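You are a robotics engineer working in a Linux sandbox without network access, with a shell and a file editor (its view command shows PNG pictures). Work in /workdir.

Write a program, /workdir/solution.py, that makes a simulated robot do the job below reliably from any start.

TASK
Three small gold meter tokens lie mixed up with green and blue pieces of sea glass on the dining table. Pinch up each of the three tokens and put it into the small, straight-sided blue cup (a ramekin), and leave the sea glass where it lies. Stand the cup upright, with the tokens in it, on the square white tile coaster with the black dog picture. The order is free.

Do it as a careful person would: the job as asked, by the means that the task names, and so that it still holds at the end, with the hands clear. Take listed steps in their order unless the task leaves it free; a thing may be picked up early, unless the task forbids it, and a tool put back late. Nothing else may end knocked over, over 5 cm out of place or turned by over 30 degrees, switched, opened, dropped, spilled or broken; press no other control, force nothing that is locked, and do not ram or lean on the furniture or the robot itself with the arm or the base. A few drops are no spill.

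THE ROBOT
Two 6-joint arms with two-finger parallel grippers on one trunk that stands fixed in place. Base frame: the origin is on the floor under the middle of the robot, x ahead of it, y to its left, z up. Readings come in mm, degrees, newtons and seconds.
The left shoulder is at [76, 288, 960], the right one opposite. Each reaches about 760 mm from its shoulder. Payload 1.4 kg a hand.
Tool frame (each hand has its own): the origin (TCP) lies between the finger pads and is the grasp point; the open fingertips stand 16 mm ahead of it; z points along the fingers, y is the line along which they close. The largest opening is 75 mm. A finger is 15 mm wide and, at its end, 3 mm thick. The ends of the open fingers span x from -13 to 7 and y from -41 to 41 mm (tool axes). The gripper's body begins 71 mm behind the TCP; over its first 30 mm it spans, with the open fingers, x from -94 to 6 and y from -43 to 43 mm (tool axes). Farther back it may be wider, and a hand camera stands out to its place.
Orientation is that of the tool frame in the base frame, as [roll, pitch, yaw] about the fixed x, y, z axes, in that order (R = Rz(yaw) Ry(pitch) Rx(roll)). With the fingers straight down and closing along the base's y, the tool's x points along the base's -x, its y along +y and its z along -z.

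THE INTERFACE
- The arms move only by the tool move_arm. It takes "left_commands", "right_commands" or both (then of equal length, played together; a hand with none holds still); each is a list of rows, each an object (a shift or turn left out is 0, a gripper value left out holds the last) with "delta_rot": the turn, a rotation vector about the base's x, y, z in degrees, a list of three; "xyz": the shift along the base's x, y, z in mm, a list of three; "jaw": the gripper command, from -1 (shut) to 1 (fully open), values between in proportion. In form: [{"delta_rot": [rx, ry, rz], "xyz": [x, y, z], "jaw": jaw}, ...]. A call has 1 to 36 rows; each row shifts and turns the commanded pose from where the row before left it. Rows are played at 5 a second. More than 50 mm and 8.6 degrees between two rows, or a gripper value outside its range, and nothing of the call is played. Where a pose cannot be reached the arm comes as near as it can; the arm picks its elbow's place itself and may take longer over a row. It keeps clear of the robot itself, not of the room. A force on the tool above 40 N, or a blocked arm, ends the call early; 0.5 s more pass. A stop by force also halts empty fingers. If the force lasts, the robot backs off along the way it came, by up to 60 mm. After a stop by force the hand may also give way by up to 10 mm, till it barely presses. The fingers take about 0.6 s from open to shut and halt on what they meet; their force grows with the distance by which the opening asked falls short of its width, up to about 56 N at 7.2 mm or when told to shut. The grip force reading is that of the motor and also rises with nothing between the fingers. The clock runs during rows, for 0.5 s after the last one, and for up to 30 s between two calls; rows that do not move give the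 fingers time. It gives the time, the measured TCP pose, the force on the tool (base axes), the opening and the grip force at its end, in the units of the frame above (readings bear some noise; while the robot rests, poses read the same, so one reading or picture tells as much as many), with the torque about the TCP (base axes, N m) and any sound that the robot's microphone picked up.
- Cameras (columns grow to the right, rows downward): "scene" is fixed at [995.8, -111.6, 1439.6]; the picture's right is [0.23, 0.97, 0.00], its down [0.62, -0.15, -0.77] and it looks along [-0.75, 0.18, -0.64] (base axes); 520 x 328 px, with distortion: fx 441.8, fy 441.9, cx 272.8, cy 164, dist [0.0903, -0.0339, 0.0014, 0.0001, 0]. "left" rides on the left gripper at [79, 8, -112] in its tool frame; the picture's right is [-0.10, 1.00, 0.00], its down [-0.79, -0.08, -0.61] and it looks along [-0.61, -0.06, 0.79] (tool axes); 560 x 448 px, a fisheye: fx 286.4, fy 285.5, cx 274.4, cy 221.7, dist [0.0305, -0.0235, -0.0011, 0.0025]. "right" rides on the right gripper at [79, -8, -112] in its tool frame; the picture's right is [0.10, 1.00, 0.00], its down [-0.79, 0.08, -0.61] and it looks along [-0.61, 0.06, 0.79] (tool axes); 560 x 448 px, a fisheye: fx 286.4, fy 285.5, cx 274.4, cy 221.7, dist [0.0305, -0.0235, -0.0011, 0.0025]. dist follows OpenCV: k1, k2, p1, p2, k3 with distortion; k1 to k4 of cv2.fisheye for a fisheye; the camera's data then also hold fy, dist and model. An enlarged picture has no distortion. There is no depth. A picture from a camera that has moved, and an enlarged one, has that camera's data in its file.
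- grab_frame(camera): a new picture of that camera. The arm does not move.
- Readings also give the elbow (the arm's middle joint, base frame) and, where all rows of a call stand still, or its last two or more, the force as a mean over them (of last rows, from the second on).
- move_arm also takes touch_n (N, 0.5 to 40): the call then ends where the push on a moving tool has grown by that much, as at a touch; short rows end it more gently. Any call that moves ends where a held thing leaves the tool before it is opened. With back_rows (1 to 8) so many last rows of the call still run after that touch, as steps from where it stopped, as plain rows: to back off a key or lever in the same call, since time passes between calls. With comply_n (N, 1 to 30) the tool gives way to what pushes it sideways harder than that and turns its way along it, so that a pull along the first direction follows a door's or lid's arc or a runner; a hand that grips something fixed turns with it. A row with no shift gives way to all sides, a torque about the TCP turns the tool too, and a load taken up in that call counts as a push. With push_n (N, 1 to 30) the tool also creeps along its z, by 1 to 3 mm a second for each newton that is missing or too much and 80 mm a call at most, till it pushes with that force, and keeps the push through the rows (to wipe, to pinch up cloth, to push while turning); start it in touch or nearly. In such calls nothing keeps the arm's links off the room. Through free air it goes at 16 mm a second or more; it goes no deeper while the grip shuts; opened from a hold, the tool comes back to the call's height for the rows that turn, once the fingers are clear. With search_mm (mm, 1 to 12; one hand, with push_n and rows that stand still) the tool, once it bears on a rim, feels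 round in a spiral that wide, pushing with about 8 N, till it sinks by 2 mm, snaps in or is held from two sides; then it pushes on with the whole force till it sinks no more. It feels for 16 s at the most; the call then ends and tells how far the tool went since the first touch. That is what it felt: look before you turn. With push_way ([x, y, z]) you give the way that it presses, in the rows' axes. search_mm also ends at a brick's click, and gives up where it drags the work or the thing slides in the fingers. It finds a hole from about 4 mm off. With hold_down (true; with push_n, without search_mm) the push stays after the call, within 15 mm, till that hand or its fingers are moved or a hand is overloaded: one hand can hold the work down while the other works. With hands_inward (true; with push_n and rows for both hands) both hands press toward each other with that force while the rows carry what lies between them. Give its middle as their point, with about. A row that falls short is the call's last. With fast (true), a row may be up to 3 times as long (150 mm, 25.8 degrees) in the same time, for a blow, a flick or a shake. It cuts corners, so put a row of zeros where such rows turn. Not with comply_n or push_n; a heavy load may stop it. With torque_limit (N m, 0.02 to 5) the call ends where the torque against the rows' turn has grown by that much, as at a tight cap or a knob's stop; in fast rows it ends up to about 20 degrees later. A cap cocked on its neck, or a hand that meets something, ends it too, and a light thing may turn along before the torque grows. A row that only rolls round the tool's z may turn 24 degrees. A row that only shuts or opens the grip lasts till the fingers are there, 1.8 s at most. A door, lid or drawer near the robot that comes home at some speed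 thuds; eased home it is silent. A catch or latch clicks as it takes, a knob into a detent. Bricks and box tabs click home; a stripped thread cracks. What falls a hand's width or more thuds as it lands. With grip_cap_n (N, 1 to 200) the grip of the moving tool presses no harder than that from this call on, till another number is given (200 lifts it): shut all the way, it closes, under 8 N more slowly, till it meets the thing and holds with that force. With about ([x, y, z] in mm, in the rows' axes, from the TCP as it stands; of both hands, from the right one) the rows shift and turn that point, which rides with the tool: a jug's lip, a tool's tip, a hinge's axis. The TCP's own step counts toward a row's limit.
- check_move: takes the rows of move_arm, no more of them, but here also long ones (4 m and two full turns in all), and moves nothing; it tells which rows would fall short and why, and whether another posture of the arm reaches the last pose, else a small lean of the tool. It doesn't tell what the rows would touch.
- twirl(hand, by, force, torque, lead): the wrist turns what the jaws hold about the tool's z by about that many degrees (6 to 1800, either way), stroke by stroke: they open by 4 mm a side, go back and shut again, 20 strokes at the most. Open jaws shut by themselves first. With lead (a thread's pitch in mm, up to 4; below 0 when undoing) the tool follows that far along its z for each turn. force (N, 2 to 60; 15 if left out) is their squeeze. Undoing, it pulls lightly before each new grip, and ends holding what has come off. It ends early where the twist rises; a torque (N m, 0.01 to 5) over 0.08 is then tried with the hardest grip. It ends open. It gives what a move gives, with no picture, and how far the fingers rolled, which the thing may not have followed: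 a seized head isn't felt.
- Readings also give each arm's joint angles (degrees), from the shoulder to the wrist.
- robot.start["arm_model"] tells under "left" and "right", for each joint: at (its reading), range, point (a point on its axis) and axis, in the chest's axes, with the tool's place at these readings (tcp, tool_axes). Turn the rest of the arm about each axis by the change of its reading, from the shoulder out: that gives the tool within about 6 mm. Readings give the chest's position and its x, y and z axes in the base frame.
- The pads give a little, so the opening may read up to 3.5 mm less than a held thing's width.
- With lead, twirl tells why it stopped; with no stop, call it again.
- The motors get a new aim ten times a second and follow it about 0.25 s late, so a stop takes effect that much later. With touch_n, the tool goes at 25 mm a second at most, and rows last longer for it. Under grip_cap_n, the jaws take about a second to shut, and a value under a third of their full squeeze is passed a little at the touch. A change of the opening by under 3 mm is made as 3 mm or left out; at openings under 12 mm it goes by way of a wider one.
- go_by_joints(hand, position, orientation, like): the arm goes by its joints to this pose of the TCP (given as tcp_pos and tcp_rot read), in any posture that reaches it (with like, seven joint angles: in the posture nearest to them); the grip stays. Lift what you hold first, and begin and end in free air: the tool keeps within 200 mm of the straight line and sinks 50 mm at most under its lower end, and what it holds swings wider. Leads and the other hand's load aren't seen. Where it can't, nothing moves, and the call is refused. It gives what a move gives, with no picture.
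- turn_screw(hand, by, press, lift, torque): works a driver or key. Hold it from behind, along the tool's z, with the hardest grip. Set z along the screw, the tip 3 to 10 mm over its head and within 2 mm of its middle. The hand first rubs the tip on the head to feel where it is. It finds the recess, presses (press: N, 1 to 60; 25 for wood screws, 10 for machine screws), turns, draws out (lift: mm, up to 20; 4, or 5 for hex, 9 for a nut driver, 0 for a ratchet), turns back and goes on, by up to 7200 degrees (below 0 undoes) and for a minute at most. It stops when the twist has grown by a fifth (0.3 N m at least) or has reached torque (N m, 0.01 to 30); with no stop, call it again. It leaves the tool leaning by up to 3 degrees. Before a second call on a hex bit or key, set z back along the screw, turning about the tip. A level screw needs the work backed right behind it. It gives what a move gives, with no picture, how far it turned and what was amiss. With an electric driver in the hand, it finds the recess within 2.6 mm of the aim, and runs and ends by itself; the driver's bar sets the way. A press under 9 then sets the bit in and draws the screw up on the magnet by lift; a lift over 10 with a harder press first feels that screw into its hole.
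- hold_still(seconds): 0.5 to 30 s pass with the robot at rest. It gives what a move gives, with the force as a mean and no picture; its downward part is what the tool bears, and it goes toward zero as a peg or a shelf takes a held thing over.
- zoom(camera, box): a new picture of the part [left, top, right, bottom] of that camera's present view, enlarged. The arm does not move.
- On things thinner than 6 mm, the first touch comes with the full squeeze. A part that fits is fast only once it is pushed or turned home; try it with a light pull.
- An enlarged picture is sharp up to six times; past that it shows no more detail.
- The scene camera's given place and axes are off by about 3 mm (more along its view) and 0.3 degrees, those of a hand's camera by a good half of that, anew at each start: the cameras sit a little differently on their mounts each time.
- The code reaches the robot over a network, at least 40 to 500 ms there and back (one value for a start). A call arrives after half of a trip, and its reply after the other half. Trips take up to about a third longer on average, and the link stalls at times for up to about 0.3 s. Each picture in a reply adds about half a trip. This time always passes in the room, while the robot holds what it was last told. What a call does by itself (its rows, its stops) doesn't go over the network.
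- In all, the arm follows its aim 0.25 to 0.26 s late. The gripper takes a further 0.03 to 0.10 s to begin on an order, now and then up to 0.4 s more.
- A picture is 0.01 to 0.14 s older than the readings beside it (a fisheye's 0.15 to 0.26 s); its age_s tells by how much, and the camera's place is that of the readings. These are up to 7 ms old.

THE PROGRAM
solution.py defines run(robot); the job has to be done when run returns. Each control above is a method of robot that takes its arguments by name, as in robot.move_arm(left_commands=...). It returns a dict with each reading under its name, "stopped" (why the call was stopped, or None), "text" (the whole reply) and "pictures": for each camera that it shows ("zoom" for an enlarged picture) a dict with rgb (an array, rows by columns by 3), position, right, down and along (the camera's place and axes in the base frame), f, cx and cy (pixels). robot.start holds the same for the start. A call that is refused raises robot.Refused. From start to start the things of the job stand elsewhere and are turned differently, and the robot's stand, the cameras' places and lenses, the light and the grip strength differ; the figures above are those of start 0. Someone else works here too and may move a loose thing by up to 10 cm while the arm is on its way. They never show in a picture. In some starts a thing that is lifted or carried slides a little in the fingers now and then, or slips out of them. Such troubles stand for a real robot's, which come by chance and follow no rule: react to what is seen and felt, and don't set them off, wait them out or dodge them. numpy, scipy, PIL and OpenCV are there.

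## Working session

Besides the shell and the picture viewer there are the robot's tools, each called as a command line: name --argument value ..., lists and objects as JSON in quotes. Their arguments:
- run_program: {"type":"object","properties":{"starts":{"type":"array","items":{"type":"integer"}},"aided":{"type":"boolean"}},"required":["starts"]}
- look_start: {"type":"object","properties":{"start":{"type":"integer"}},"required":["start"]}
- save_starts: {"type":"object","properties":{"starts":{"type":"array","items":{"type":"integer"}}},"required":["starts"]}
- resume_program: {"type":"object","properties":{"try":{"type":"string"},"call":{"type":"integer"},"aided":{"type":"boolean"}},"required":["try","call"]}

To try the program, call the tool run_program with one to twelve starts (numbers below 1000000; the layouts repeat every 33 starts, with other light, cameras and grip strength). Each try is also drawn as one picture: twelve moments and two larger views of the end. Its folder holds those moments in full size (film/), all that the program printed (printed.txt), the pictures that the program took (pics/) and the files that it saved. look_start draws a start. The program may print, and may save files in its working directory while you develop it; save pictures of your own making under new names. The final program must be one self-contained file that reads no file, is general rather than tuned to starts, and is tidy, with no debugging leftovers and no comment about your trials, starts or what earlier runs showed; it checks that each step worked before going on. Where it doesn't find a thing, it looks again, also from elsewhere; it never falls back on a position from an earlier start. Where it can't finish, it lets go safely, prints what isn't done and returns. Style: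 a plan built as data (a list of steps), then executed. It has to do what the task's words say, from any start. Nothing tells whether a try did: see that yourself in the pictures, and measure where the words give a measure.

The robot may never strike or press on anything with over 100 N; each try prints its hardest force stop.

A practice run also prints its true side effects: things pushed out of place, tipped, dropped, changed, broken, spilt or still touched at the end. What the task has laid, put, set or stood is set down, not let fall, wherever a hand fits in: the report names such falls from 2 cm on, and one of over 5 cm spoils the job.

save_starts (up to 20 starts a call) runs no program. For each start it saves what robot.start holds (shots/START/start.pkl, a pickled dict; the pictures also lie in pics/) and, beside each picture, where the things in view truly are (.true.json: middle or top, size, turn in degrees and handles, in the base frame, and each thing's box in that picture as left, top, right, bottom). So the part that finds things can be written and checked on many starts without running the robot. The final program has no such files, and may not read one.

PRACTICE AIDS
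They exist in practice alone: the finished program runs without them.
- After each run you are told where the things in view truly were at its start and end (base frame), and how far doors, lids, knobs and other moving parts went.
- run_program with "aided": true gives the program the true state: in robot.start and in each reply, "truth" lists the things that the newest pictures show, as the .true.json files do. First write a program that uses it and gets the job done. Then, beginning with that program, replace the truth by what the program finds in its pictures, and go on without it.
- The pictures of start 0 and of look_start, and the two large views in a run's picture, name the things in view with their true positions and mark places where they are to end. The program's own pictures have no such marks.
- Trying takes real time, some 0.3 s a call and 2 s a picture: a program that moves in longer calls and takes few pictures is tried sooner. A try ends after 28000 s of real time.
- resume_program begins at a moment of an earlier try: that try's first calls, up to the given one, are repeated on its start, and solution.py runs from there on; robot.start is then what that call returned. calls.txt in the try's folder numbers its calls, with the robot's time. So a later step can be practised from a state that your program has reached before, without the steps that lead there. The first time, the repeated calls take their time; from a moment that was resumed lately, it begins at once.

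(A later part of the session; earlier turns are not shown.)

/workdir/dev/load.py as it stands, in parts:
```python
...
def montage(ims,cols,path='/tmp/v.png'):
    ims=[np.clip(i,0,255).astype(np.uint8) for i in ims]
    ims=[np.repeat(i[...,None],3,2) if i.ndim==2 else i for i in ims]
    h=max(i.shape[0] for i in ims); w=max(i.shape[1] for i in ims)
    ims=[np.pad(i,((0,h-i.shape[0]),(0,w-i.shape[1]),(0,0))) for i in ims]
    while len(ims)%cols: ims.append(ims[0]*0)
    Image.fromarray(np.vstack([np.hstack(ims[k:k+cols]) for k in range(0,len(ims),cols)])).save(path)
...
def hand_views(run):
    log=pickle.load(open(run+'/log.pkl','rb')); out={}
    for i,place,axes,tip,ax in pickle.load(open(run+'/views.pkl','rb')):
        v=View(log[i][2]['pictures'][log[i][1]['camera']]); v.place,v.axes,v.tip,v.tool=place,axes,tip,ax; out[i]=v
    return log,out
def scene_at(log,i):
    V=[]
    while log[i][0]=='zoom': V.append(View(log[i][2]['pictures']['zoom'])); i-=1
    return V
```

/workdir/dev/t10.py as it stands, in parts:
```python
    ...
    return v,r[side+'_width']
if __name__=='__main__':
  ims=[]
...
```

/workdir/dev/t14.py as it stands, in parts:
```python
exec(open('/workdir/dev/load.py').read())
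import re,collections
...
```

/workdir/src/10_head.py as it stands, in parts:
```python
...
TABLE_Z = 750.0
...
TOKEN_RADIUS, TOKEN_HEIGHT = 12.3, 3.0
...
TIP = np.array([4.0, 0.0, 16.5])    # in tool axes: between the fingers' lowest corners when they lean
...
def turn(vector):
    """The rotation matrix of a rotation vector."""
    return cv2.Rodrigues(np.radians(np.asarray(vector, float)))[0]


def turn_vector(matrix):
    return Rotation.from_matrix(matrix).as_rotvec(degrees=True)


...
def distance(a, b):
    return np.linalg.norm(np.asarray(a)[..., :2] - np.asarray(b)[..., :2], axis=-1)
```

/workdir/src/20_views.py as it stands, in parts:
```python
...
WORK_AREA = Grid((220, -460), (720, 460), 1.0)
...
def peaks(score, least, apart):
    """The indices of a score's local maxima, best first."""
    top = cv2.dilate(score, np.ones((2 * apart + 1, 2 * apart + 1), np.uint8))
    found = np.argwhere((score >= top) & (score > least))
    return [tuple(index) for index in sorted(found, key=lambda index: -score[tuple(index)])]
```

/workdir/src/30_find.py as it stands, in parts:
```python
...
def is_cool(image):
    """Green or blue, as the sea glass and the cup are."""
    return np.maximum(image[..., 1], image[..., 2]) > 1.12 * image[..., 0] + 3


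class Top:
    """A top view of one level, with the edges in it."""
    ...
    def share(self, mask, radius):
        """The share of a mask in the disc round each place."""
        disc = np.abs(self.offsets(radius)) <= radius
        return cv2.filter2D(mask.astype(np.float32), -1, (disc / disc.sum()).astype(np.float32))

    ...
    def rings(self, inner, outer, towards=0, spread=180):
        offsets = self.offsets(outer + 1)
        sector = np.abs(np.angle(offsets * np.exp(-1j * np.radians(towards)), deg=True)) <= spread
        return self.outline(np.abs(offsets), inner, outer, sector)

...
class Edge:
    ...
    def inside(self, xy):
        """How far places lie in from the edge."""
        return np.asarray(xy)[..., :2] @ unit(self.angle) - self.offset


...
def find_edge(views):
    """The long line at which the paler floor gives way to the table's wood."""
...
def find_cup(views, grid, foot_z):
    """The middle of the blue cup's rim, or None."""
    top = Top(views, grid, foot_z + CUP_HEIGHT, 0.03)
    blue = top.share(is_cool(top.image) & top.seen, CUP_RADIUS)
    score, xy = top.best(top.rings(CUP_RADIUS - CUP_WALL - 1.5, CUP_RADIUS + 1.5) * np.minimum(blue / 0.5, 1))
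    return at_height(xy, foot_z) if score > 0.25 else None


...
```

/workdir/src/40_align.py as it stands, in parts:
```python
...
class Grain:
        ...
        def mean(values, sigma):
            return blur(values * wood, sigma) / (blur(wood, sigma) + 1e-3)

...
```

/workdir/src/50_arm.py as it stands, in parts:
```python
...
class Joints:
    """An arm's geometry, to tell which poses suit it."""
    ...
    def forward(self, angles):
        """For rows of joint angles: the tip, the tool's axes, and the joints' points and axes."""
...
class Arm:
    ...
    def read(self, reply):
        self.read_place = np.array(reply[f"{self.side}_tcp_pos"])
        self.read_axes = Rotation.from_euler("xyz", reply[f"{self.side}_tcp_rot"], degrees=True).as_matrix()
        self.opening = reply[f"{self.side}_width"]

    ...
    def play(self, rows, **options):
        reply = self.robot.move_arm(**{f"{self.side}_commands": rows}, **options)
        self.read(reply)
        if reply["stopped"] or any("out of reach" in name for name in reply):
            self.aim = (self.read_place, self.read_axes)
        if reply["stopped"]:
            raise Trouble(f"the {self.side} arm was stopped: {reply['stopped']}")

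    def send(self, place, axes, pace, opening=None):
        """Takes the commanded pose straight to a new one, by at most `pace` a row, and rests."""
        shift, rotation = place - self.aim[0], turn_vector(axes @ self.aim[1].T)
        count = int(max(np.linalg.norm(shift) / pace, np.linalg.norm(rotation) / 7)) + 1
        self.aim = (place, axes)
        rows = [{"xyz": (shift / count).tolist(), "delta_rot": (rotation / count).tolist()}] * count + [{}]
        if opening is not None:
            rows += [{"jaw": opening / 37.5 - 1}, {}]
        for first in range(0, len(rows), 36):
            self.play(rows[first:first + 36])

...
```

View /workdir/runs/010_start30/film.png

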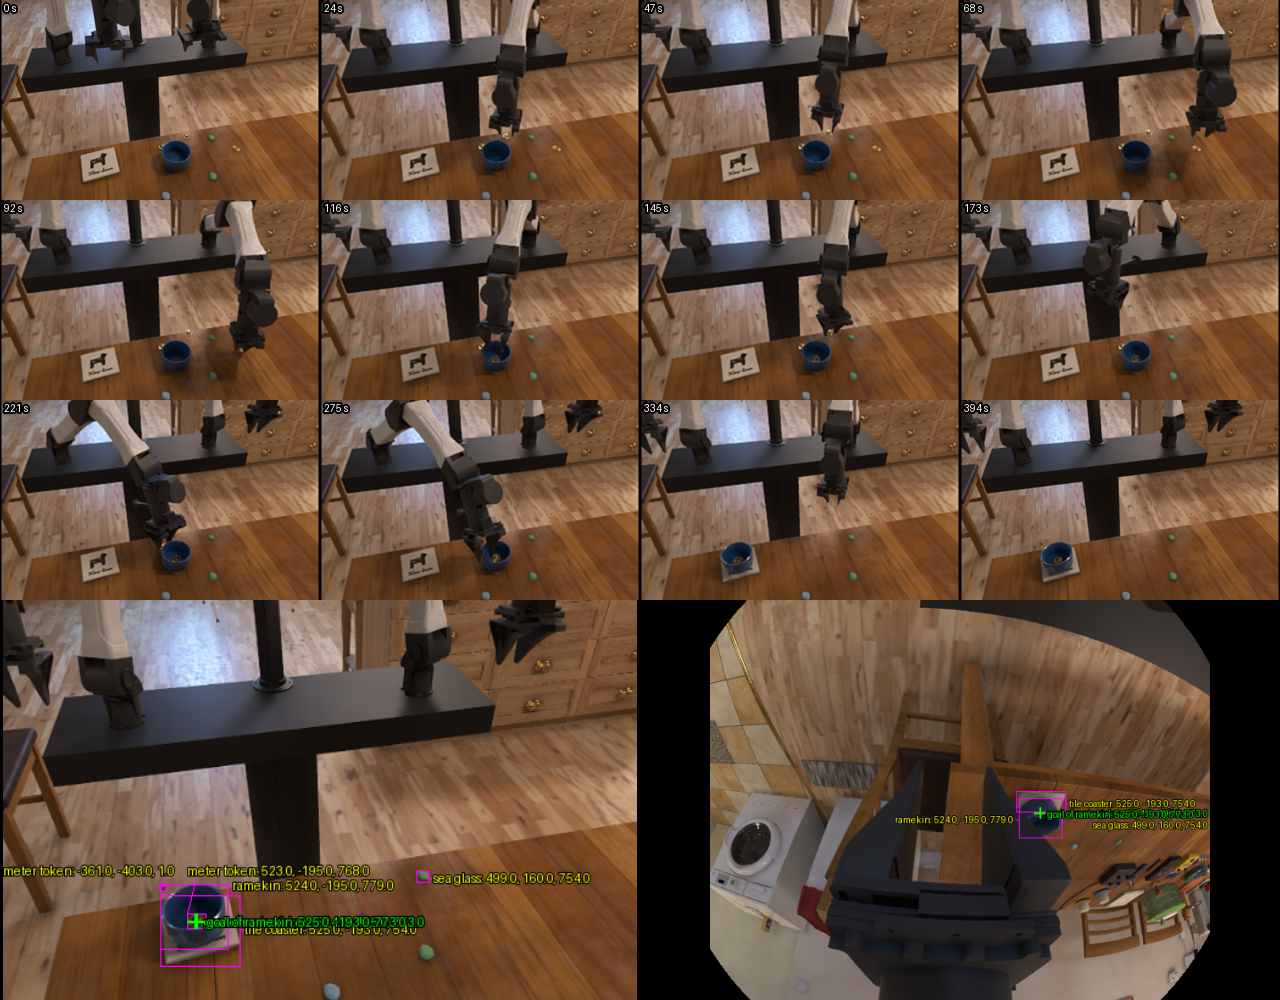

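```bash
cd /workdir; sed -n '14,46p;125,160p' runs/010_start30/notes.txt | cut -c1-170
```

```text
7 == pinch_token left [468.0, 83.0, 750.0]
7  > travel [468.0, 83.0, 825.0] y-25 l15.0 r0.0
8     tip [466.5, 83.7, 829.6] y-25 l15.5 r-0.2 lag [-1.6, 0.8, 4.6] F [-6.0, 3.0, -1.0] w 75.10 0.10 
9   align [2.1, 1.7, 0.5, -6.7, 9.1, -0.8] 0.47
9    find_coaster None
9    find_cup [557.0, 25.0, 750.0]
9    find_tokens ([465.0, 85.0, 750.0] [552.0, 218.0, 750.0])
10     tip [459.8, 93.2, 828.5] y-24 l13.1 r1.1 lag [-1.1, 0.5, 4.3] F [-5.0, 3.0, -1.0] w 36.00 0.00 
10  > settle [465.0, 85.0, 810.0] y-25 l15.0 r0.0
11     tip [468.2, 86.1, 812.3] y-25 l15.1 r0.5 lag [2.0, 1.5, 6.6] F [1.0, 0.0, 2.0] w 36.00 0.00 
12     tip [464.0, 86.2, 805.5] y-25 l14.7 r0.1 lag [1.1, 2.7, 2.1] F [2.0, 0.0, 0.0] w 36.00 0.10 
12  > settle [465.0, 85.0, 772.0] y-25 l15.0 r0.0
13     tip [468.1, 82.5, 777.9] y-25 l15.4 r-0.0 lag [4.0, 0.2, 8.0] F [-0.0, 0.0, 2.0] w 36.00 0.00 
14     tip [464.2, 84.1, 771.5] y-25 l15.1 r-0.0 lag [3.2, -0.6, 7.5] F [1.0, 0.0, 2.0] w 36.00 0.10 
15   align [2.3, 1.8, 0.7, -5.3, 10.1, -1.3] 0.46
15    find_token_rim [468.8, 84.2, 750.0]
15  > touch_down [468.8, 84.2, 750.0] y-25 l15.0 r0.0
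16     tip [466.0, 85.8, 758.0] y-25 l14.6 r0.2 lag [0.6, 0.8, 6.5] F [-2.0, 1.0, 1.0] w 36.00 0.10 
17     tip [465.9, 86.1, 752.0] y-25 l14.4 r0.1 lag [-2.1, 2.6, 6.5] F [-4.0, 1.0, 3.0] w 36.00 0.10 
18     tip [466.0, 85.7, 751.8] y-25 l14.3 r-0.0 lag [-4.6, 3.9, 10.3] F [-1.0, 2.0, 4.0] w 36.00 0.10 
19     tip [466.0, 85.6, 751.3] y-25 l14.3 r-0.0 lag [-4.6, 3.8, 13.8] F [-1.0, 2.0, 7.0] w 36.00 0.10 
20    find_token_rim [469.0, 85.3, 750.0]
20    find_fingertips [464.9, 86.0, 751.3]
20  > slide [469.5, 85.1, 750.0] (31.00 36.00 31.00 36.00 31.00 36.00)
21     tip [466.3, 85.4, 751.2] y-25 l14.0 r-0.0 lag [-7.7, 4.1, 13.7] F [-6.0, 3.0, 6.0] w 31.30 1.30 
22     tip [478.1, 79.7, 751.9] y-25 l15.8 r-0.3 lag [0.4, -1.1, 14.4] F [-6.0, 3.0, 5.0] w 36.20 0.30 
23     tip [478.9, 81.0, 752.6] y-25 l17.7 r-0.2 lag [9.3, -5.0, 15.0] F [3.0, -2.0, 4.0] w 31.30 0.10 
24     tip [477.6, 79.0, 753.3] y-25 l19.5 r-0.8 lag [17.0, -10.7, 15.7] F [4.0, -3.0, 4.0] w 36.00 0.00 
25     tip [477.4, 80.9, 753.7] y-26 l21.4 r-0.6 lag [24.4, -14.8, 16.0] F [5.0, -3.0, 2.0] w 31.00 0.20 
26     tip [470.6, 82.3, 753.8] y-26 l22.0 r-0.8 lag [25.5, -17.5, 16.1] F [6.0, -3.0, 2.0] w 36.00 0.00 
27     tip [470.3, 86.7, 754.7] y-25 l21.7 r0.0 lag [25.1, -13.3, 17.0] F [0.0, 0.0, -1.0] w 0.00 19.00 stopped in row 1 (left hand): the held thing left the tool; the co
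27 !!!! the left arm was stopped: stopped in row 1 (left hand): the held thing left the tool; the commanded pose is now the measured one
27 == let_go
83    find_cup [556.0, 25.0, 750.0]
83    holds_gold True
83 == pinch_token left [454.0, 95.0, 750.0]
83  > carry [454.0, 95.0, 810.0] y5 l15.0 r-0.0
84     tip [457.9, 92.8, 816.7] y4 l15.5 r-0.0 lag [-2.8, -1.5, -6.0] F [5.0, -2.0, -0.0] w 30.70 0.10 
85   align [2.3, 1.6, -0.0, -10.2, 5.3, -2.1] 0.52
85    find_coaster None
85    find_cup [555.0, 24.0, 750.0]
85    find_tokens ([451.0, 96.0, 750.0] [491.0, -3.0, 750.0])
86     tip [456.4, 90.0, 821.8] y4 l15.8 r-0.0 lag [-3.1, -1.3, -6.2] F [4.0, -2.0, -0.0] w 35.70 0.00 
86  > settle [451.0, 96.0, 810.0] y5 l15.0 r-0.0
87     tip [448.4, 95.4, 809.8] y5 l14.9 r0.4 lag [-5.7, -2.1, -6.5] F [4.0, -4.0, -1.0] w 35.70 0.00 
87  > settle [451.0, 96.0, 772.0] y5 l15.0 r-0.0
88     tip [455.3, 95.8, 783.7] y6 l16.1 r-0.5 lag [-1.7, -2.2, 5.2] F [-0.0, -1.0, 1.0] w 35.70 0.00 
89     tip [451.7, 97.3, 772.7] y5 l15.3 r-0.3 lag [-1.2, -0.8, 5.9] F [0.0, 0.0, 2.0] w 35.70 0.10 
90   align [2.1, 1.8, 0.4, -8.7, 7.0, -0.4] 0.43
90    find_token_rim [454.5, 96.5, 750.0]
90  > touch_down [454.5, 96.5, 750.0] y5 l15.0 r-0.0
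91     tip [451.6, 98.6, 758.6] y5 l14.3 r0.1 lag [-3.9, 1.3, 2.1] F [-3.0, 2.0, 1.0] w 35.70 0.10 
92     tip [456.0, 95.1, 754.2] y5 l15.3 r-0.3 lag [-2.5, 0.0, 4.3] F [-2.0, 1.0, 2.0] w 35.70 0.00 
93     tip [457.1, 95.4, 753.1] y5 l15.3 r-0.4 lag [0.0, -1.0, 7.2] F [-2.0, 0.0, 3.0] w 35.70 0.10 
94     tip [456.9, 94.9, 752.9] y5 l15.3 r-0.4 lag [-0.2, -1.5, 11.0] F [-2.0, 1.0, 3.0] w 35.70 0.00 
95    find_token_rim [452.9, 95.2, 750.0]
95    find_fingertips [454.8, 95.1, 752.9]
95  > slide [454.4, 95.0, 750.0] (31.00 36.00 31.00 36.00 31.00 36.00)
96     tip [456.6, 94.9, 752.9] y5 l15.4 r-0.1 lag [2.1, -1.6, 11.0] F [2.0, -1.0, 5.0] w 31.30 2.40 
97     tip [456.9, 92.9, 753.3] y5 l15.9 r-0.7 lag [4.4, -3.5, 11.4] F [4.0, -2.0, 4.0] w 35.70 0.00 
98     tip [456.6, 94.7, 752.8] y5 l16.3 r-0.5 lag [6.5, -3.8, 10.9] F [2.0, 0.0, 4.0] w 30.70 0.00 
99     tip [456.7, 92.9, 753.5] y5 l16.7 r-1.2 lag [8.7, -5.7, 11.6] F [3.0, -2.0, 4.0] w 35.70 0.20 
100     tip [456.5, 94.4, 753.1] y5 l17.0 r-1.0 lag [10.8, -6.4, 11.2] F [4.0, -2.0, 3.0] w 30.70 0.10 
101     tip [457.1, 93.4, 753.9] y5 l17.5 r-1.6 lag [13.3, -7.8, 11.9] F [4.0, -2.0, 4.0] w 35.70 0.00 
102     tip [456.4, 100.7, 754.2] y5 l18.0 r-0.2 lag [12.5, -0.9, 12.2] F [1.0, -1.0, 0.0] w 0.00 37.50 stopped in row 1 (left hand): the held thing left the tool; the co
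102 !!!! the left arm was stopped: stopped in row 1 (left hand): the held thing left the tool; the commanded pose is now the measured one
102 == let_go
103     tip [455.8, 100.6, 753.8] y5 l17.9 r-0.1 lag [-0.6, -0.1, -0.4] F [-0.0, 1.0, 0.0] w 31.00 0.00 
103  > rise 818.00
```

```bash
cd /workdir; grep -n -B14 '!!!!' runs/010_start2/notes.txt | cut -c1-170
```

```text
45-23     tip [500.0, -17.7, 748.0] y35 l19.7 r0.0 lag [-1.6, 0.4, 14.5] F [-3.0, -2.0, 6.0] w 31.20 1.80 
46-24     tip [500.3, -17.6, 747.9] y35 l19.0 r0.2 lag [-4.2, -1.0, 14.5] F [-7.0, -5.0, 6.0] w 36.10 0.20 
47-25     tip [501.0, -17.8, 747.9] y35 l18.4 r0.1 lag [-6.2, -2.5, 14.5] F [-7.0, -5.0, 6.0] w 31.20 1.20 
48-26     tip [500.9, -16.6, 748.0] y35 l18.0 r0.3 lag [-8.3, -2.9, 14.6] F [-8.0, -5.0, 6.0] w 36.30 0.10 
49-27     tip [502.0, -18.0, 748.0] y35 l17.6 r0.2 lag [-9.3, -4.6, 14.6] F [-8.0, -6.0, 5.0] w 31.20 0.10 
50-28     tip [500.8, -16.0, 747.9] y35 l17.2 r0.5 lag [-11.4, -4.5, 14.5] F [-8.0, -4.0, 6.0] w 36.10 0.00 
51-29     tip [516.9, -7.2, 748.4] y35 l21.1 r0.1 lag [3.6, 3.7, 14.9] F [-2.0, -1.0, 4.0] w 22.70 21.70 
52-29  > rise 810.00
53-30     tip [515.6, -7.8, 749.1] y35 l20.8 r0.1 lag [2.4, 3.1, 3.6] F [-1.0, -2.0, 1.0] w 22.70 22.50 
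54-31     tip [510.6, -11.5, 751.4] y35 l19.3 r0.1 lag [-3.4, -0.9, -6.1] F [-2.0, -1.0, -2.0] w 22.70 21.20 
55-32     tip [515.6, -7.5, 759.6] y35 l20.3 r0.1 lag [-4.5, -1.1, -9.9] F [10.0, 7.0, -2.0] w 22.70 22.20 
56-33     tip [518.4, -7.3, 772.2] y35 l21.5 r0.1 lag [-3.0, -1.3, -9.2] F [1.0, 2.0, -2.0] w 22.70 22.10 
57-34     tip [516.2, -7.4, 784.3] y35 l21.0 r0.2 lag [-3.6, -1.5, -9.2] F [-7.0, -4.0, -1.0] w 22.70 21.50 
58-35     tip [517.3, -6.7, 795.7] y35 l21.0 r0.1 lag [-3.1, -1.0, -9.8] F [-1.0, -1.0, 0.0] w 7.30 0.00 stopped in row 3 (right hand): the held thing left the tool; the 
59:35 !!!! the right arm was stopped: stopped in row 3 (right hand): the held thing left the tool; the commanded pose is now the measured one
--
94-54  > touch_down [504.7, -24.3, 750.0] y5 l20.0 r0.0
95-55     tip [505.0, -25.6, 760.5] y5 l20.1 r-0.3 lag [-0.1, 3.0, 8.2] F [-2.0, -0.0, 1.0] w 36.10 0.00 
96-56     tip [504.5, -25.5, 749.4] y5 l20.0 r0.2 lag [-0.3, 1.8, 5.5] F [0.0, 0.0, 1.0] w 36.10 0.10 
97-57     tip [504.1, -24.3, 749.0] y5 l20.0 r0.1 lag [-0.9, 1.8, 9.1] F [-5.0, -4.0, 2.0] w 36.10 0.40 
98-58     tip [504.4, -24.8, 748.8] y5 l20.0 r0.1 lag [-0.6, 1.3, 12.9] F [-5.0, -4.0, 4.0] w 36.10 0.10 
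99-59    find_token_rim [504.4, -22.8, 750.0]
100-59    find_fingertips [500.5, -25.9, 748.8]
101-59  > slide [508.3, -21.8, 750.0] (31.00 36.00 31.00 36.00 31.00 36.00)
102-60     tip [505.0, -24.0, 748.8] y5 l19.2 r-0.2 lag [-3.7, -0.8, 13.0] F [-7.0, -4.0, 5.0] w 31.90 0.10 
103-61     tip [504.8, -25.1, 749.0] y5 l18.5 r-1.1 lag [-7.0, -3.9, 13.2] F [-5.0, -3.0, 6.0] w 35.60 0.00 
104-62     tip [505.8, -23.4, 748.9] y5 l17.6 r-1.4 lag [-9.2, -5.4, 13.1] F [-7.0, -5.0, 6.0] w 30.60 0.10 
105-63     tip [505.9, -24.7, 749.2] y5 l17.1 r-1.9 lag [-11.5, -8.2, 13.4] F [-2.0, -2.0, 7.0] w 36.30 0.00 
106-64     tip [508.2, -22.3, 749.1] y5 l17.0 r-1.8 lag [-11.6, -8.7, 13.3] F [-6.0, -4.0, 6.0] w 32.10 0.10 
107-65     tip [524.8, -12.0, 749.1] y5 l20.7 r0.2 lag [4.0, 0.9, 13.2] F [-2.0, -1.0, 4.0] w 0.00 37.80 
108:65 !!!! the token is not in the fingers
--
287-183     tip [318.4, -64.7, 748.4] y15 l21.4 r-1.5 lag [10.9, -5.1, 13.6] F [3.0, -2.0, 6.0] w 32.10 0.00 
288-184     tip [318.7, -66.3, 748.8] y15 l21.4 r-2.0 lag [12.9, -7.3, 14.0] F [3.0, -3.0, 5.0] w 36.10 0.00 
289-185     tip [317.0, -63.2, 748.3] y15 l21.5 r-1.1 lag [11.2, -4.4, 13.5] F [0.0, 2.0, 5.0] w 23.10 22.90 
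290-185  > rise 810.00
291-186     tip [315.1, -61.0, 748.7] y15 l21.1 r-0.7 lag [9.5, -2.3, 1.9] F [2.0, -2.0, 0.0] w 23.10 22.10 
292-187     tip [308.1, -52.1, 750.0] y15 l20.4 r1.6 lag [1.2, 8.1, -8.8] F [2.0, -0.0, -3.0] w 22.90 22.30 
293-188     tip [314.6, -63.7, 762.9] y15 l21.0 r-1.1 lag [-1.0, 7.6, -7.9] F [4.0, -5.0, -2.0] w 22.90 22.20 
294-189     tip [316.8, -65.5, 774.2] y15 l21.3 r-1.8 lag [-1.1, 5.5, -8.6] F [1.0, -3.0, -2.0] w 22.90 22.10 
295-190     tip [317.1, -63.2, 785.8] y15 l21.5 r-1.0 lag [-0.9, 5.5, -8.9] F [-0.0, 1.0, -2.0] w 22.90 22.20 
296-191     tip [315.8, -62.2, 797.6] y15 l21.5 r-0.9 lag [-2.0, 6.4, -9.1] F [1.0, 1.0, -2.0] w 22.90 22.40 
297-192     tip [317.0, -64.1, 811.4] y15 l21.6 r-1.2 lag [-2.0, 5.5, -7.3] F [2.0, -3.0, -2.0] w 22.90 22.90 
298-192 == lay_token_in_cup left None
299-192  > carry [389.6, -46.0, 810.0] y-45 l20.0 r0.0
300-193     tip [390.6, -51.8, 818.9] y-45 l20.9 r-1.1 lag [-1.0, 0.1, 1.5] F [1.0, -1.0, -1.0] w 0.00 37.00 stopped in row 10 (left hand): the held thing left the tool; 
301:193 !!!! the left arm was stopped: stopped in row 10 (left hand): the held thing left the tool; the commanded pose is now the measured one
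```

```bash
cd /workdir
cat > dev/t15.py <<'EOF'
exec(open('/workdir/dev/load.py').read())
import sys
def pose(o,s): return np.array(o[s+'_tcp_pos']),Rotation.from_euler('xyz',o[s+'_tcp_rot'],degrees=True).as_matrix()
def jac(J,o,s):
    a=np.array(o[s+'_joint angles']); a=np.delete(a,2)[None]
    tip,tool,pts,axes=J.forward(a); tcp=tip[0]-tool[0]@TIP
    return np.concatenate([np.radians(np.cross(axes[0],tcp-pts[0])),axes[0]],-1).T,a[0]
def table(run):
    log=pickle.load(open(run+'/log.pkl','rb')); st=log[0][2]; rows=[]
    for s in('left','right'):
        J=Joints(st,s); aim=pose(st,s); last=aim
        for i,(n,k,o) in enumerate(log):
            if n!='move_arm' or s+'_commands' not in k: continue
            p,R=aim; a0=aim
            for r in k[s+'_commands']: p=p+r.get('xyz',0); R=turn(r.get('delta_rot',[0,0,0]))@R
            aim=(p,R); now=pose(o,s); M,a=jac(J,o,s)
            d=lambda A,B:np.linalg.solve(M,np.r_[A[0]-B[0],turn_vector(A[1]@B[1].T)])
            bad=o['stopped'] or any('out of reach' in x for x in o)
            if bad: aim=now
            else: rows.append(np.r_[i,s=='right',now[0],d(aim,now),d(now,last),a,o[s+'_width'],d(aim,a0)])
            last=now
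    return np.array(rows)
if __name__=='__main__':
    runs=sorted(glob.glob('runs/010_*')); ims=[]
    cols=[(255,0,0),(0,160,0),(0,0,255),(200,150,0),(200,0,200),(0,170,170)]
    T=[table(r) for r in runs]; pickle.dump(T,open('/tmp/T.pkl','wb'))
    for side in(0,1):
      for j in range(6):
        im=np.full((300,330,3),255,np.uint8); cv2.line(im,(165,0),(165,300),(200,)*3)
        for g in(-2,-1,0,1,2): cv2.line(im,(0,150-60*g),(330,150-60*g),(200,)*3)
        for t,c in zip(T,cols):
            for r in t[(t[:,1]==side)&(t[:,4]>774)]:
                cv2.circle(im,(int(165+45*np.arcsinh(r[11+j]*3)*0.8),int(150-60*r[5+j])),2,c,-1)
        cv2.putText(im,'side%d j%d'%(side,j),(3,14),0,.5,(0,0,0)); ims.append(im)
    montage(ims,3)
EOF
python dev/t15.py
```

```text
(no output)
```

View /tmp/v.png

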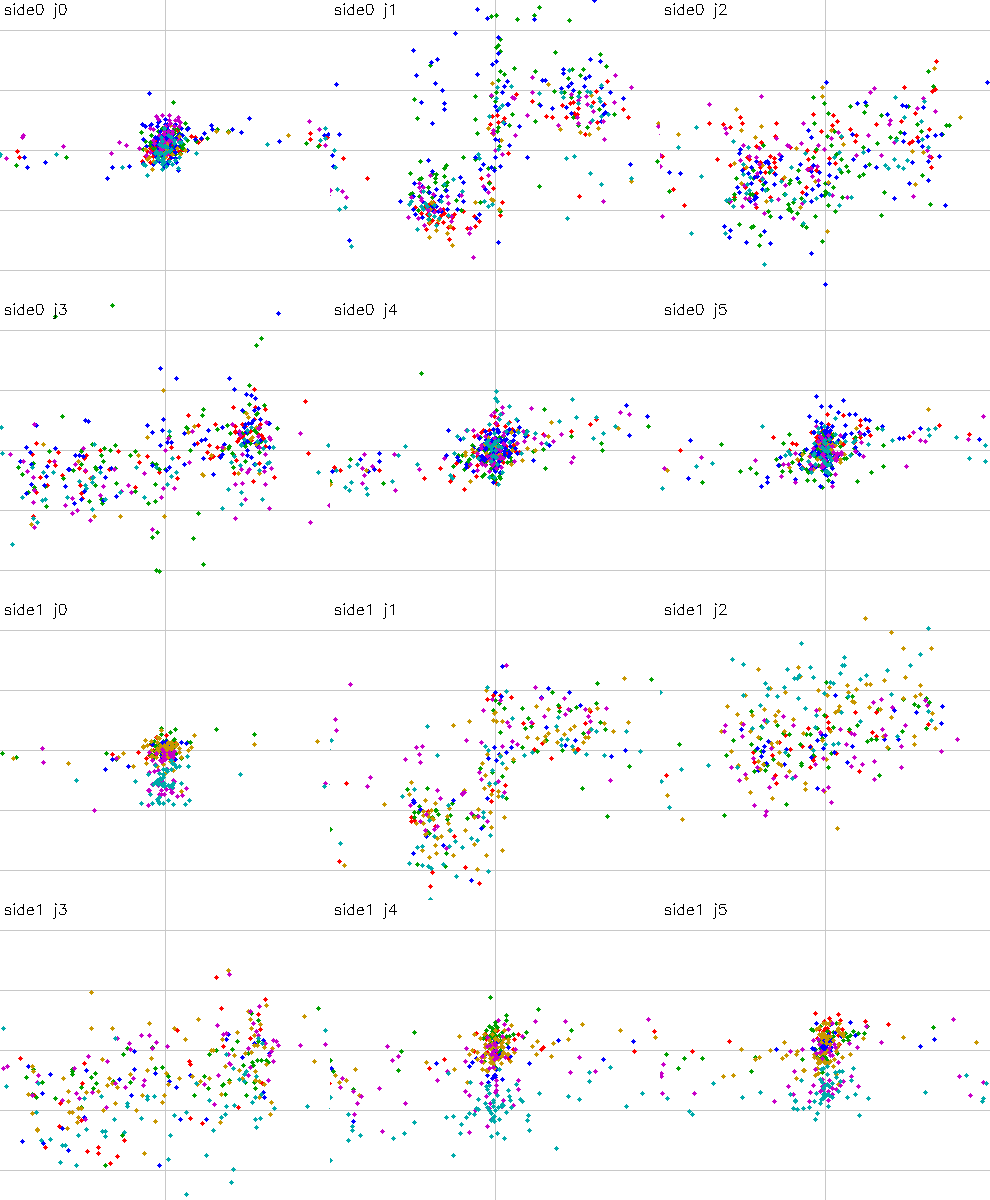

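```bash
cd /workdir; python - <<'EOF'
import pickle,numpy as np
np.set_printoptions(precision=2,suppress=True,linewidth=200,formatter={'float':lambda x:'%5.2f'%x})
T=pickle.load(open('/tmp/T.pkl','rb'))
t=T[3]; t=t[t[:,1]==1]
for r in t[1:48]: print('%3d z%.0f'%(r[0],r[4]),'lag',r[5:11],'dq',r[11:17],'dcmd',r[24:28])
EOF
```

```text
  8 z843 lag [-0.02  0.91 -1.19  0.30  0.17 -0.12] dq [24.72 74.76 -81.39  1.24  1.26 -1.00] dcmd [24.91 75.70 -81.81  1.33]
 10 z843 lag [ 0.02  1.00 -1.31  0.45  0.27 -0.07] dq [-0.04 -0.08  0.12 -0.15 -0.10 -0.04] dcmd [ 0.00 -0.00 -0.00  0.00]
 11 z833 lag [ 0.10  0.67 -0.19 -0.47  0.42 -0.43] dq [ 1.97  2.29 -1.04 -2.79  1.87 -2.12] dcmd [ 2.07  1.97  0.09 -3.73]
 12 z795 lag [ 0.08  0.31  0.92 -0.74  0.42 -0.48] dq [ 0.11  4.47  2.36 -7.42  0.16 -0.29] dcmd [ 0.09  4.05  3.59 -7.75]
 13 z787 lag [-0.01 -0.08  0.10 -0.15  0.33 -0.43] dq [ 0.08  0.05  1.98 -0.92  0.08 -0.09] dcmd [-0.01 -0.39  1.20 -0.33]
 14 z787 lag [ 0.07 -0.43 -0.68  0.36  0.26 -0.31] dq [-0.17 -0.09 -0.00  0.09 -0.02 -0.07] dcmd [-0.09 -0.43 -0.78  0.60]
 15 z790 lag [ 0.02 -0.78 -0.80  0.50  0.17 -0.22] dq [ 0.14  0.03 -0.68  0.36  0.03  0.03] dcmd [ 0.08 -0.33 -0.79  0.51]
 17 z789 lag [ 0.07  0.20  0.47 -1.01  0.11  0.26] dq [ 0.02  0.50 -0.61 -0.89 -0.02 -0.00] dcmd [ 0.07  1.46  0.66 -2.39]
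 18 z780 lag [ 0.01  0.34  0.81 -0.70  0.03  0.22] dq [ 0.06  1.33  0.28 -2.40  0.08  0.03] dcmd [ 0.00  1.45  0.64 -2.09]
 19 z774 lag [ 0.08  0.41  0.47  0.08  0.01  0.14] dq [-0.08  0.13  1.37 -0.48 -0.12  0.52] dcmd [-0.01  0.16  1.06  0.30]
 20 z770 lag [ 0.08  0.69  0.14 -0.06 -0.07 -0.02] dq [ 0.07  0.36  0.22  0.12  0.06  0.08] dcmd [ 0.07  0.62 -0.10 -0.02]
 21 z770 lag [ 0.01  1.35 -0.00 -0.78 -0.15 -0.15] dq [ 0.07  0.04 -0.02 -0.02 -0.01 -0.03] dcmd [ 0.00  0.71 -0.16 -0.75]
 22 z770 lag [ 0.10  1.64  0.50 -1.77 -0.13 -0.17] dq [-0.09  0.23 -0.33  0.30 -0.01  0.01] dcmd [ 0.00  0.51  0.18 -0.69]
 24 z770 lag [ 0.15  1.45  0.84 -2.10  0.10 -0.13] dq [ 0.01  0.20 -0.37  0.35 -0.21  0.02] dcmd [ 0.06  0.02 -0.04  0.02]
 25 z770 lag [ 0.18  1.45  0.83 -1.59  0.06 -0.09] dq [-0.03 -0.00  0.01 -0.51  0.03 -0.04] dcmd [ 0.00 -0.00 -0.00  0.00]
 26 z771 lag [ 0.20  0.08  0.29  0.32  0.07 -0.07] dq [-0.02 -0.15 -0.01  0.15 -0.01 -0.02] dcmd [ 0.00 -1.51 -0.55  2.06]
 27 z773 lag [ 0.08 -1.00 -0.12 -0.22 -0.07 -0.14] dq [ 0.15 -0.39 -0.21  2.62  0.14  0.10] dcmd [ 0.02 -1.47 -0.63  2.10]
 28 z786 lag [ 0.00 -0.54 -0.66 -0.15 -0.19 -0.21] dq [-0.05 -1.69 -0.19 -0.13 -0.02  0.00] dcmd [-0.13 -1.31 -0.66 -0.05]
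 29 z797 lag [-0.01 -0.98 -0.26  0.08 -0.31 -0.22] dq [-0.06 -0.55 -1.81  2.15 -0.00 -0.06] dcmd [-0.07 -1.03 -1.35  2.37]
 30 z810 lag [-0.06 -0.74 -0.56  0.64 -0.36 -0.24] dq [ 0.03 -1.79 -0.19  1.67 -0.07  0.02] dcmd [-0.01 -1.59 -0.41  2.19]
 31 z820 lag [-0.02 -0.89 -0.70  0.74 -0.34 -0.22] dq [-0.08 -0.84 -1.29  2.82 -0.08 -0.06] dcmd [-0.04 -1.04 -1.36  2.89]
 32 z832 lag [ 0.14 -1.01 -0.48  0.43 -0.30 -0.16] dq [-0.13 -0.93 -1.44  2.37 -0.01 -0.03] dcmd [ 0.03 -1.11 -1.12  2.04]
 33 z845 lag [-0.22  0.17  0.39 -0.19 -0.20 -0.43] dq [-2.45 19.40 -36.76 10.54 -1.08 -2.79] dcmd [-2.78 20.30 -35.81 10.11]
 35 z835 lag [-0.28  0.21  0.85 -0.59  0.14 -0.34] dq [-0.34  0.34  1.45 -0.79  0.49 -0.21] dcmd [-0.40  0.35  1.95 -1.20]
 36 z798 lag [-0.27  0.68  0.35 -0.27  0.06 -0.28] dq [-0.07  2.87  3.55 -6.60  0.42  0.03] dcmd [-0.06  3.19  3.30 -6.39]
 37 z779 lag [-0.25  0.21  0.66 -0.71  0.05 -0.12] dq [-0.02  2.23  0.12 -1.46 -0.06 -0.10] dcmd [ 0.01  1.68  0.57 -1.95]
 38 z779 lag [-0.11 -0.22  0.80 -0.62  0.06 -0.12] dq [-0.11 -0.11  0.30 -0.58 -0.02  0.17] dcmd [ 0.03 -0.55  0.44 -0.49]
 39 z779 lag [-0.13 -0.69  1.00 -0.57  0.05 -0.19] dq [ 0.16  0.03 -0.06  0.03  0.02  0.06] dcmd [ 0.14 -0.43  0.14  0.08]
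 40 z780 lag [-0.20 -1.00  0.96 -0.34 -0.05 -0.20] dq [ 0.05 -0.16  0.23 -0.17  0.08 -0.05] dcmd [-0.02 -0.47  0.20  0.05]
 41 z778 lag [-0.12 -0.67  0.05  0.35  0.04 -0.22] dq [-0.08 -0.32  0.90 -0.68 -0.09  0.02] dcmd [ 0.00 -0.00 -0.00  0.00]
 42 z784 lag [-0.11 -1.22 -0.26  0.51 -0.04 -0.21] dq [-0.01 -0.56 -0.50  1.77  0.08 -0.01] dcmd [-0.00 -1.12 -0.78  1.91]
 43 z797 lag [-0.12 -1.45  0.43 -0.36 -0.10 -0.14] dq [ 0.03 -0.71 -1.66  2.06 -0.02 -0.07] dcmd [ 0.01 -1.02 -0.82  1.14]
 44 z812 lag [-0.14 -1.22  0.58 -0.33 -0.22 -0.16] dq [ 0.01 -1.45 -0.62  1.28  0.06  0.09] dcmd [-0.02 -1.31 -0.34  1.25]
 45 z821 lag [ 0.04 -1.06 -0.35  0.25 -0.08 -0.07] dq [-0.21 -1.04 -0.38  2.01 -0.25 -0.10] dcmd [-0.02 -0.92 -1.23  2.55]
 46 z835 lag [-0.00 -1.13  0.31 -0.24  0.04 -0.02] dq [ 0.23 -0.20 -2.90  2.80  0.02  0.02] dcmd [ 0.18 -0.37 -2.08  2.25]
 48 z849 lag [ 0.14  1.19 -0.77  0.55  0.20  0.23] dq [11.43  6.09 -13.25  7.98 14.52 28.40] dcmd [11.54  8.24 -14.10  8.64]
 50 z847 lag [ 0.18  0.72 -0.22 -0.01  0.20  0.23] dq [-0.05  0.48 -0.57  0.56  0.00 -0.00] dcmd [ 0.00 -0.00 -0.00  0.00]
 51 z836 lag [ 0.24  0.68  0.23 -0.53 -0.13  0.21] dq [ 0.31  0.70  0.82  0.38 -0.13  1.47] dcmd [ 0.37  0.62  1.32 -0.16]
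 52 z798 lag [ 0.03  0.44  1.08 -1.32 -0.32 -0.07] dq [ 0.27  3.50  2.36 -5.80 -0.12  0.25] dcmd [ 0.06  3.11  3.49 -6.73]
 54 z788 lag [ 0.05  0.23  1.69 -1.30 -0.55 -0.35] dq [ 0.10  0.63  1.45 -2.50 -0.28 -0.20] dcmd [ 0.12  0.34  2.19 -2.53]
 55 z775 lag [ 0.08  0.27  1.20 -0.98 -0.32 -0.14] dq [-0.01  0.70  1.55 -1.70 -0.45 -0.49] dcmd [ 0.02  0.65  1.21 -1.44]
 56 z774 lag [ 0.10  0.67  1.13 -1.31 -0.10  0.02] dq [-0.00  0.15  0.05 -0.32  0.00  0.06] dcmd [ 0.02  0.54 -0.02 -0.65]
 57 z774 lag [ 0.10  1.04  1.33 -1.89 -0.10  0.02] dq [ 0.00  0.02  0.01 -0.03  0.00  0.00] dcmd [ 0.00  0.40  0.21 -0.61]
 59 z774 lag [-0.07  1.43  0.38 -0.56 -0.20 -0.20] dq [-0.09  0.49 -0.77 -0.56  0.01 -0.02] dcmd [-0.26  0.89 -1.73  0.77]
 60 z774 lag [-0.19  1.04  1.12 -0.58 -0.05 -0.49] dq [-0.03 -0.03  0.07 -0.41 -0.22  0.14] dcmd [-0.16 -0.42  0.82 -0.44]
 61 z774 lag [-0.25  0.64  1.82 -0.83 -0.16 -0.44] dq [-0.16 -0.38  0.84 -0.57  0.03 -0.26] dcmd [-0.21 -0.80  1.57 -0.82]
 62 z774 lag [-0.34  0.47  2.19 -0.55  0.22 -0.58] dq [ 0.08 -0.26  0.45 -0.67 -0.39  0.12] dcmd [-0.01 -0.43  0.83 -0.41]
```

```bash
cd /workdir; tail -12 runs/010_start12/notes.txt | cut -c1-150; echo; grep -n '==\|!!!!\|align.* 0\.[01]\|find_token_rim\|find_fing' runs/010_start16/notes.txt | sed -n '18,75p' | cut -c1-130
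```

```text
193   align [-1.6, 3.7, 2.8, -6.1, -10.8, -6.6] 0.45
193    find_cup [433.0, -176.0, 758.0]
193 == let_go
193  > rise 818.00
193 == survey
193  > travel [230.0, -400.0, 985.0] y-0 l10.0 r0.0
194     tip [230.9, -401.8, 983.9] y0 l9.0 r-0.2 lag [1.2, -1.8, -1.1] F [0.0, 1.0, -3.0] w 36.00 0.00 
199    find_coaster co[442.0, -178.0]@72
199    find_cup [430.0, -173.0, 750.0]
199    find_cup [436.0, -176.0, 758.0]
199    find_tokens ([683.0, 135.0, 750.0])
199 == let_go

111:67    find_fingertips [448.7, 106.8, 750.6]
128:81 == lay_token_in_cup left None
151:95 == pinch_token left [538.0, 95.0, 750.0]
165:102    find_token_rim [532.2, 95.0, 750.0]
171:107    find_token_rim [537.3, 92.5, 750.0]
172:107    find_fingertips [526.7, 96.6, 753.3]
196:128 !!!! the left hand does not come up
197:128 == let_go
221:147 == survey
227:153 == pinch_token left [537.0, 94.0, 750.0]
240:159    find_token_rim [533.5, 95.5, 750.0]
246:164    find_token_rim [536.7, 95.4, 750.0]
247:164    find_fingertips [527.3, 96.8, 751.8]
256:171 !!!! the token is not in the fingers
257:171 == let_go
268:180 == survey
274:186 == pinch_token left [528.0, 100.0, 750.0]
287:192    find_token_rim [525.2, 101.5, 750.0]
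294:198    find_token_rim [525.9, 102.0, 750.0]
295:198    find_fingertips [523.7, 107.2, 750.0]
304:205 !!!! the token is not in the fingers
305:205 == let_go
316:214 == survey
322:220 == pinch_token left [529.0, 147.0, 750.0]
334:226   align [0.3, 0.3, 0.0, 1.4, 11.2, 0.6] 0.51
335:226    find_token_rim [530.2, 145.2, 750.0]
345:235    find_token_rim [528.5, 148.4, 750.0]
346:235    find_fingertips [527.2, 145.4, 750.8]
363:249 == lay_token_in_cup left None
366:251   align [1.2, 0.5, 0.0, 3.0, 12.3, -1.1] 0.26
386:263 == grip_cup right [450.0, -133.0, 758.0]
410:279 == stand_cup right [450.0, -133.0, 758.0]
413:281   align [-2.6, 1.4, 4.7, 0.0, 5.7, -3.4] 0.47
434:296 == let_go
436:296 == survey
443:302 == let_go
```

```bash
cd /workdir; awk '$1>=108 && $1<=135' runs/010_start16/notes.txt | cut -c1-135; python - <<'EOF'
import pickle
log=pickle.load(open('/workdir/runs/010_start16/log.pkl','rb'))
for i in (118,119,121): print(log[i][2]['left_joint angles'],{k:v for k,v in log[i][2].items() if 'reach' in k})
print(log[0][2]['arm_model']['left']['range'])
EOF
```

```text
108     tip [533.7, 94.8, 752.8] y-25 l17.9 r0.1 lag [-6.9, -0.7, 17.7] F [-8.0, 3.0, 6.0] w 31.10 1.60 
109     tip [533.3, 92.9, 752.8] y-25 l15.8 r-0.3 lag [-16.4, 1.4, 17.8] F [-8.0, 2.0, 8.0] w 36.00 0.10 
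110     tip [535.0, 94.1, 752.5] y-25 l14.0 r0.0 lag [-24.5, 4.5, 17.5] F [-10.0, 4.0, 8.0] w 31.10 0.00 
111     tip [534.7, 92.1, 752.0] y-25 l11.8 r-0.6 lag [-32.6, 5.7, 17.0] F [-10.0, 4.0, 8.0] w 35.70 0.00 
112     tip [537.7, 93.3, 752.1] y-24 l10.2 r-0.4 lag [-37.9, 8.1, 17.0] F [-11.0, 2.0, 8.0] w 30.40 0.00 
113     tip [539.3, 91.0, 752.2] y-24 l9.6 r-0.9 lag [-41.9, 8.4, 17.1] F [-9.0, 2.0, 10.0] w 35.30 0.10 
114     tip [586.8, 77.0, 754.1] y-25 l20.2 r0.1 lag [2.6, -4.5, 19.0] F [4.0, -2.0, 5.0] w 22.80 24.50 
114  > rise 810.00
115     tip [586.4, 77.4, 755.0] y-25 l20.2 r0.1 lag [2.2, -4.1, 7.9] F [9.0, -5.0, 1.0] w 22.80 23.80 
116     tip [584.9, 78.0, 765.9] y-25 l19.8 r0.1 lag [0.5, -3.2, 6.8] F [-3.0, 2.0, 2.0] w 22.80 24.20 
117     tip [581.0, 80.3, 767.5] y-25 l18.5 r0.1 lag [-4.8, -0.1, -3.6] F [-1.0, -0.0, -1.0] w 22.80 24.10 
118     tip [585.3, 77.6, 774.9] y-25 l19.9 r0.2 lag [-6.2, 0.4, -8.1] F [0.0, -0.0, -2.0] w 22.80 24.40 
119     tip [585.4, 79.0, 777.2] y-25 l19.8 r0.2 lag [-7.5, 2.3, -17.8] F [-0.0, -0.0, -3.0] w 22.80 24.20  left hand out of reach, app
120     tip [588.0, 77.5, 793.2] y-25 l21.0 r0.1 lag [1.0, 0.6, 3.9] F [0.0, 0.0, -1.0] w 22.80 24.50 
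121     tip [588.0, 77.5, 793.3] y-25 l21.0 r0.1 lag [2.0, 1.2, -8.0] F [0.0, 0.0, -3.0] w 22.80 23.90  left hand out of reach, approac
122     tip [584.8, 78.6, 801.0] y-25 l20.6 r0.1 lag [-2.1, 1.6, -4.3] F [-1.0, -0.0, -0.0] w 22.80 23.70  left hand out of reach, appr
123     tip [584.8, 78.9, 800.8] y-25 l20.6 r0.1 lag [-2.1, 1.9, -9.3] F [0.0, -0.0, -1.0] w 22.80 24.00  left hand out of reach, appro
124     tip [581.6, 79.3, 796.6] y-25 l19.7 r0.1 lag [-5.0, 2.2, -13.4] F [1.0, 0.0, -4.0] w 22.80 24.20  left hand out of reach, appro
125     tip [584.8, 78.5, 806.6] y-25 l20.8 r0.1 lag [-2.1, 1.5, -2.1] F [1.0, -1.0, -3.0] w 22.80 23.30  left hand out of reach, appro
126     tip [584.8, 78.6, 806.5] y-25 l20.8 r0.1 lag [-2.1, 1.6, -3.6] F [1.0, 0.0, -2.0] w 22.80 24.00  left hand out of reach, approa
127     tip [584.7, 78.6, 806.5] y-25 l20.8 r0.1 lag [-2.2, 1.6, -3.6] F [0.0, 2.0, -1.0] w 22.80 23.90  left hand out of reach, approa
128     tip [586.9, 76.7, 814.0] y-25 l21.7 r0.2 lag [-0.3, -0.2, 3.9] F [-1.0, -0.0, -1.0] w 22.80 23.80  left hand out of reach, appr
128 !!!! the left hand does not come up
128 == let_go
128  > rise 810.00
128  > carry [539.3, 91.0, 810.0] y-25 l20.0 r0.0
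129     tip [540.7, 94.1, 812.3] y-25 l20.1 r0.0 lag [1.4, 3.1, 2.3] F [6.0, -2.0, 0.0] w 22.80 23.60 
129  > touch_down [539.3, 91.0, 752.2] y-25 l20.0 r0.0
130     tip [538.6, 90.7, 804.4] y-25 l20.3 r0.0 lag [0.6, 2.9, 6.4] F [1.0, 1.0, 2.0] w 22.80 24.20 
131     tip [539.4, 90.4, 795.6] y-25 l20.1 r-0.0 lag [0.7, 2.3, 9.6] F [-2.0, 1.0, 2.0] w 22.80 24.00 
132     tip [540.9, 90.2, 784.1] y-25 l20.1 r-0.0 lag [2.3, 1.6, 10.1] F [-2.0, 2.0, 2.0] w 22.80 24.40 
133     tip [538.9, 91.1, 771.0] y-25 l20.0 r-0.0 lag [1.9, 1.7, 9.0] F [0.0, -1.0, 2.0] w 22.80 24.20 
134     tip [539.1, 90.9, 758.0] y-25 l19.9 r-0.0 lag [1.8, 1.7, 8.0] F [-2.0, 1.0, 2.0] w 22.80 23.30 
135     tip [540.0, 90.3, 756.3] y-25 l20.2 r0.0 lag [2.5, 1.0, 10.3] F [0.0, 0.0, 1.0] w 22.80 23.70 
[23.7, 81.8, 0.0, 14.5, 63.3, 89.6, -0.3] {}
[23.6, 81.9, 0.0, 13.6, 64.2, 89.6, -0.3] {'left hand out of reach, approached as far as the arm can': "row 2 (row 2: the arm can't take that pose from this posture; short by 7.0 mm and 0.0 degrees)"}
[23.5, 80.3, 0.0, 13.6, 64.7, 89.5, -0.3] {'left hand out of reach, approached as far as the arm can': "row 1 (row 1: the arm can't take that pose from this posture; short by 7.0 mm and 1.0 degrees)"}
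[[-148.0, 173.0], [-88.0, 118.0], [0.0, 0.0], [2.0, 175.0], [-88.0, 88.0], [2.0, 178.0], [-118.0, 118.0]]
```

```bash
cd /workdir; cat > dev/t16.py <<'EOF'
exec(open('/workdir/dev/load.py').read())
def token_scores(views,grid,allowed):
    top = Top(views, grid, TABLE_Z + TOKEN_HEIGHT)
    sides = np.sort([top.rings(4.5, TOKEN_RADIUS + 1, angle, 60) for angle in range(0, 360, 60)], 0)
    score = sides[:3].mean(0) * top.share(np.abs(top.edges), TOKEN_RADIUS)
    score *= allowed & (top.share(is_cool(top.image) | ~top.seen, TOKEN_RADIUS) < 0.3)
    return top,[(grid.xy[i],score[i]) for i in peaks(score,0.07,14)]
ims=[]
for run in sorted(glob.glob('runs/010_*')):
    log=pickle.load(open(run+'/log.pkl','rb'))
    idx=[i for i in range(1,len(log)) if log[i][0]=='zoom' and log[i][1]['camera']=='scene' and (i+1==len(log) or log[i+1][0]!='zoom')]
    for i in (idx[0],idx[-1]):
        V=scene_at(log,i); e=find_edge(V); cup=find_cup(V,WORK_AREA,750.)
        top,S=token_scores(V,WORK_AREA,(e.inside(WORK_AREA.xy)>-10)&(distance(WORK_AREA.xy,cup)>42))
        print(run[5:],i,' '.join('%d,%d:%.2f'%(*p,s) for p,s in S[:6]))
        if run.endswith('t12') and i==idx[-1]: ims.append(top.image[::-1,::-1])
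montage(ims,1)
EOF
python dev/t16.py
```

```text
010_start11 7 540,215:0.50 557,163:0.47 504,18:0.39 522,-196:0.09 519,-176:0.07
010_start11 169 529,-263:0.09 586,-203:0.08
010_start12 7 367,-9:0.33 444,120:0.21 486,31:0.18 683,135:0.14 688,290:0.12 677,153:0.08
010_start12 199 683,135:0.12 688,290:0.11 676,153:0.08
010_start16 7 538,95:0.53 455,101:0.38 420,-7:0.25 457,-139:0.08
010_start16 302 
010_start17 7 416,-80:0.32 478,29:0.24 515,29:0.19 468,-240:0.09 396,279:0.08 479,-255:0.08
010_start17 164 396,279:0.08
010_start2 7 501,-18:0.26 322,-18:0.25 373,-282:0.11 355,-286:0.09
010_start2 261 321,-266:0.08
010_start30 7 468,83:0.47 552,218:0.25 492,-5:0.18 504,-191:0.09 505,-210:0.08
010_start30 210 
```

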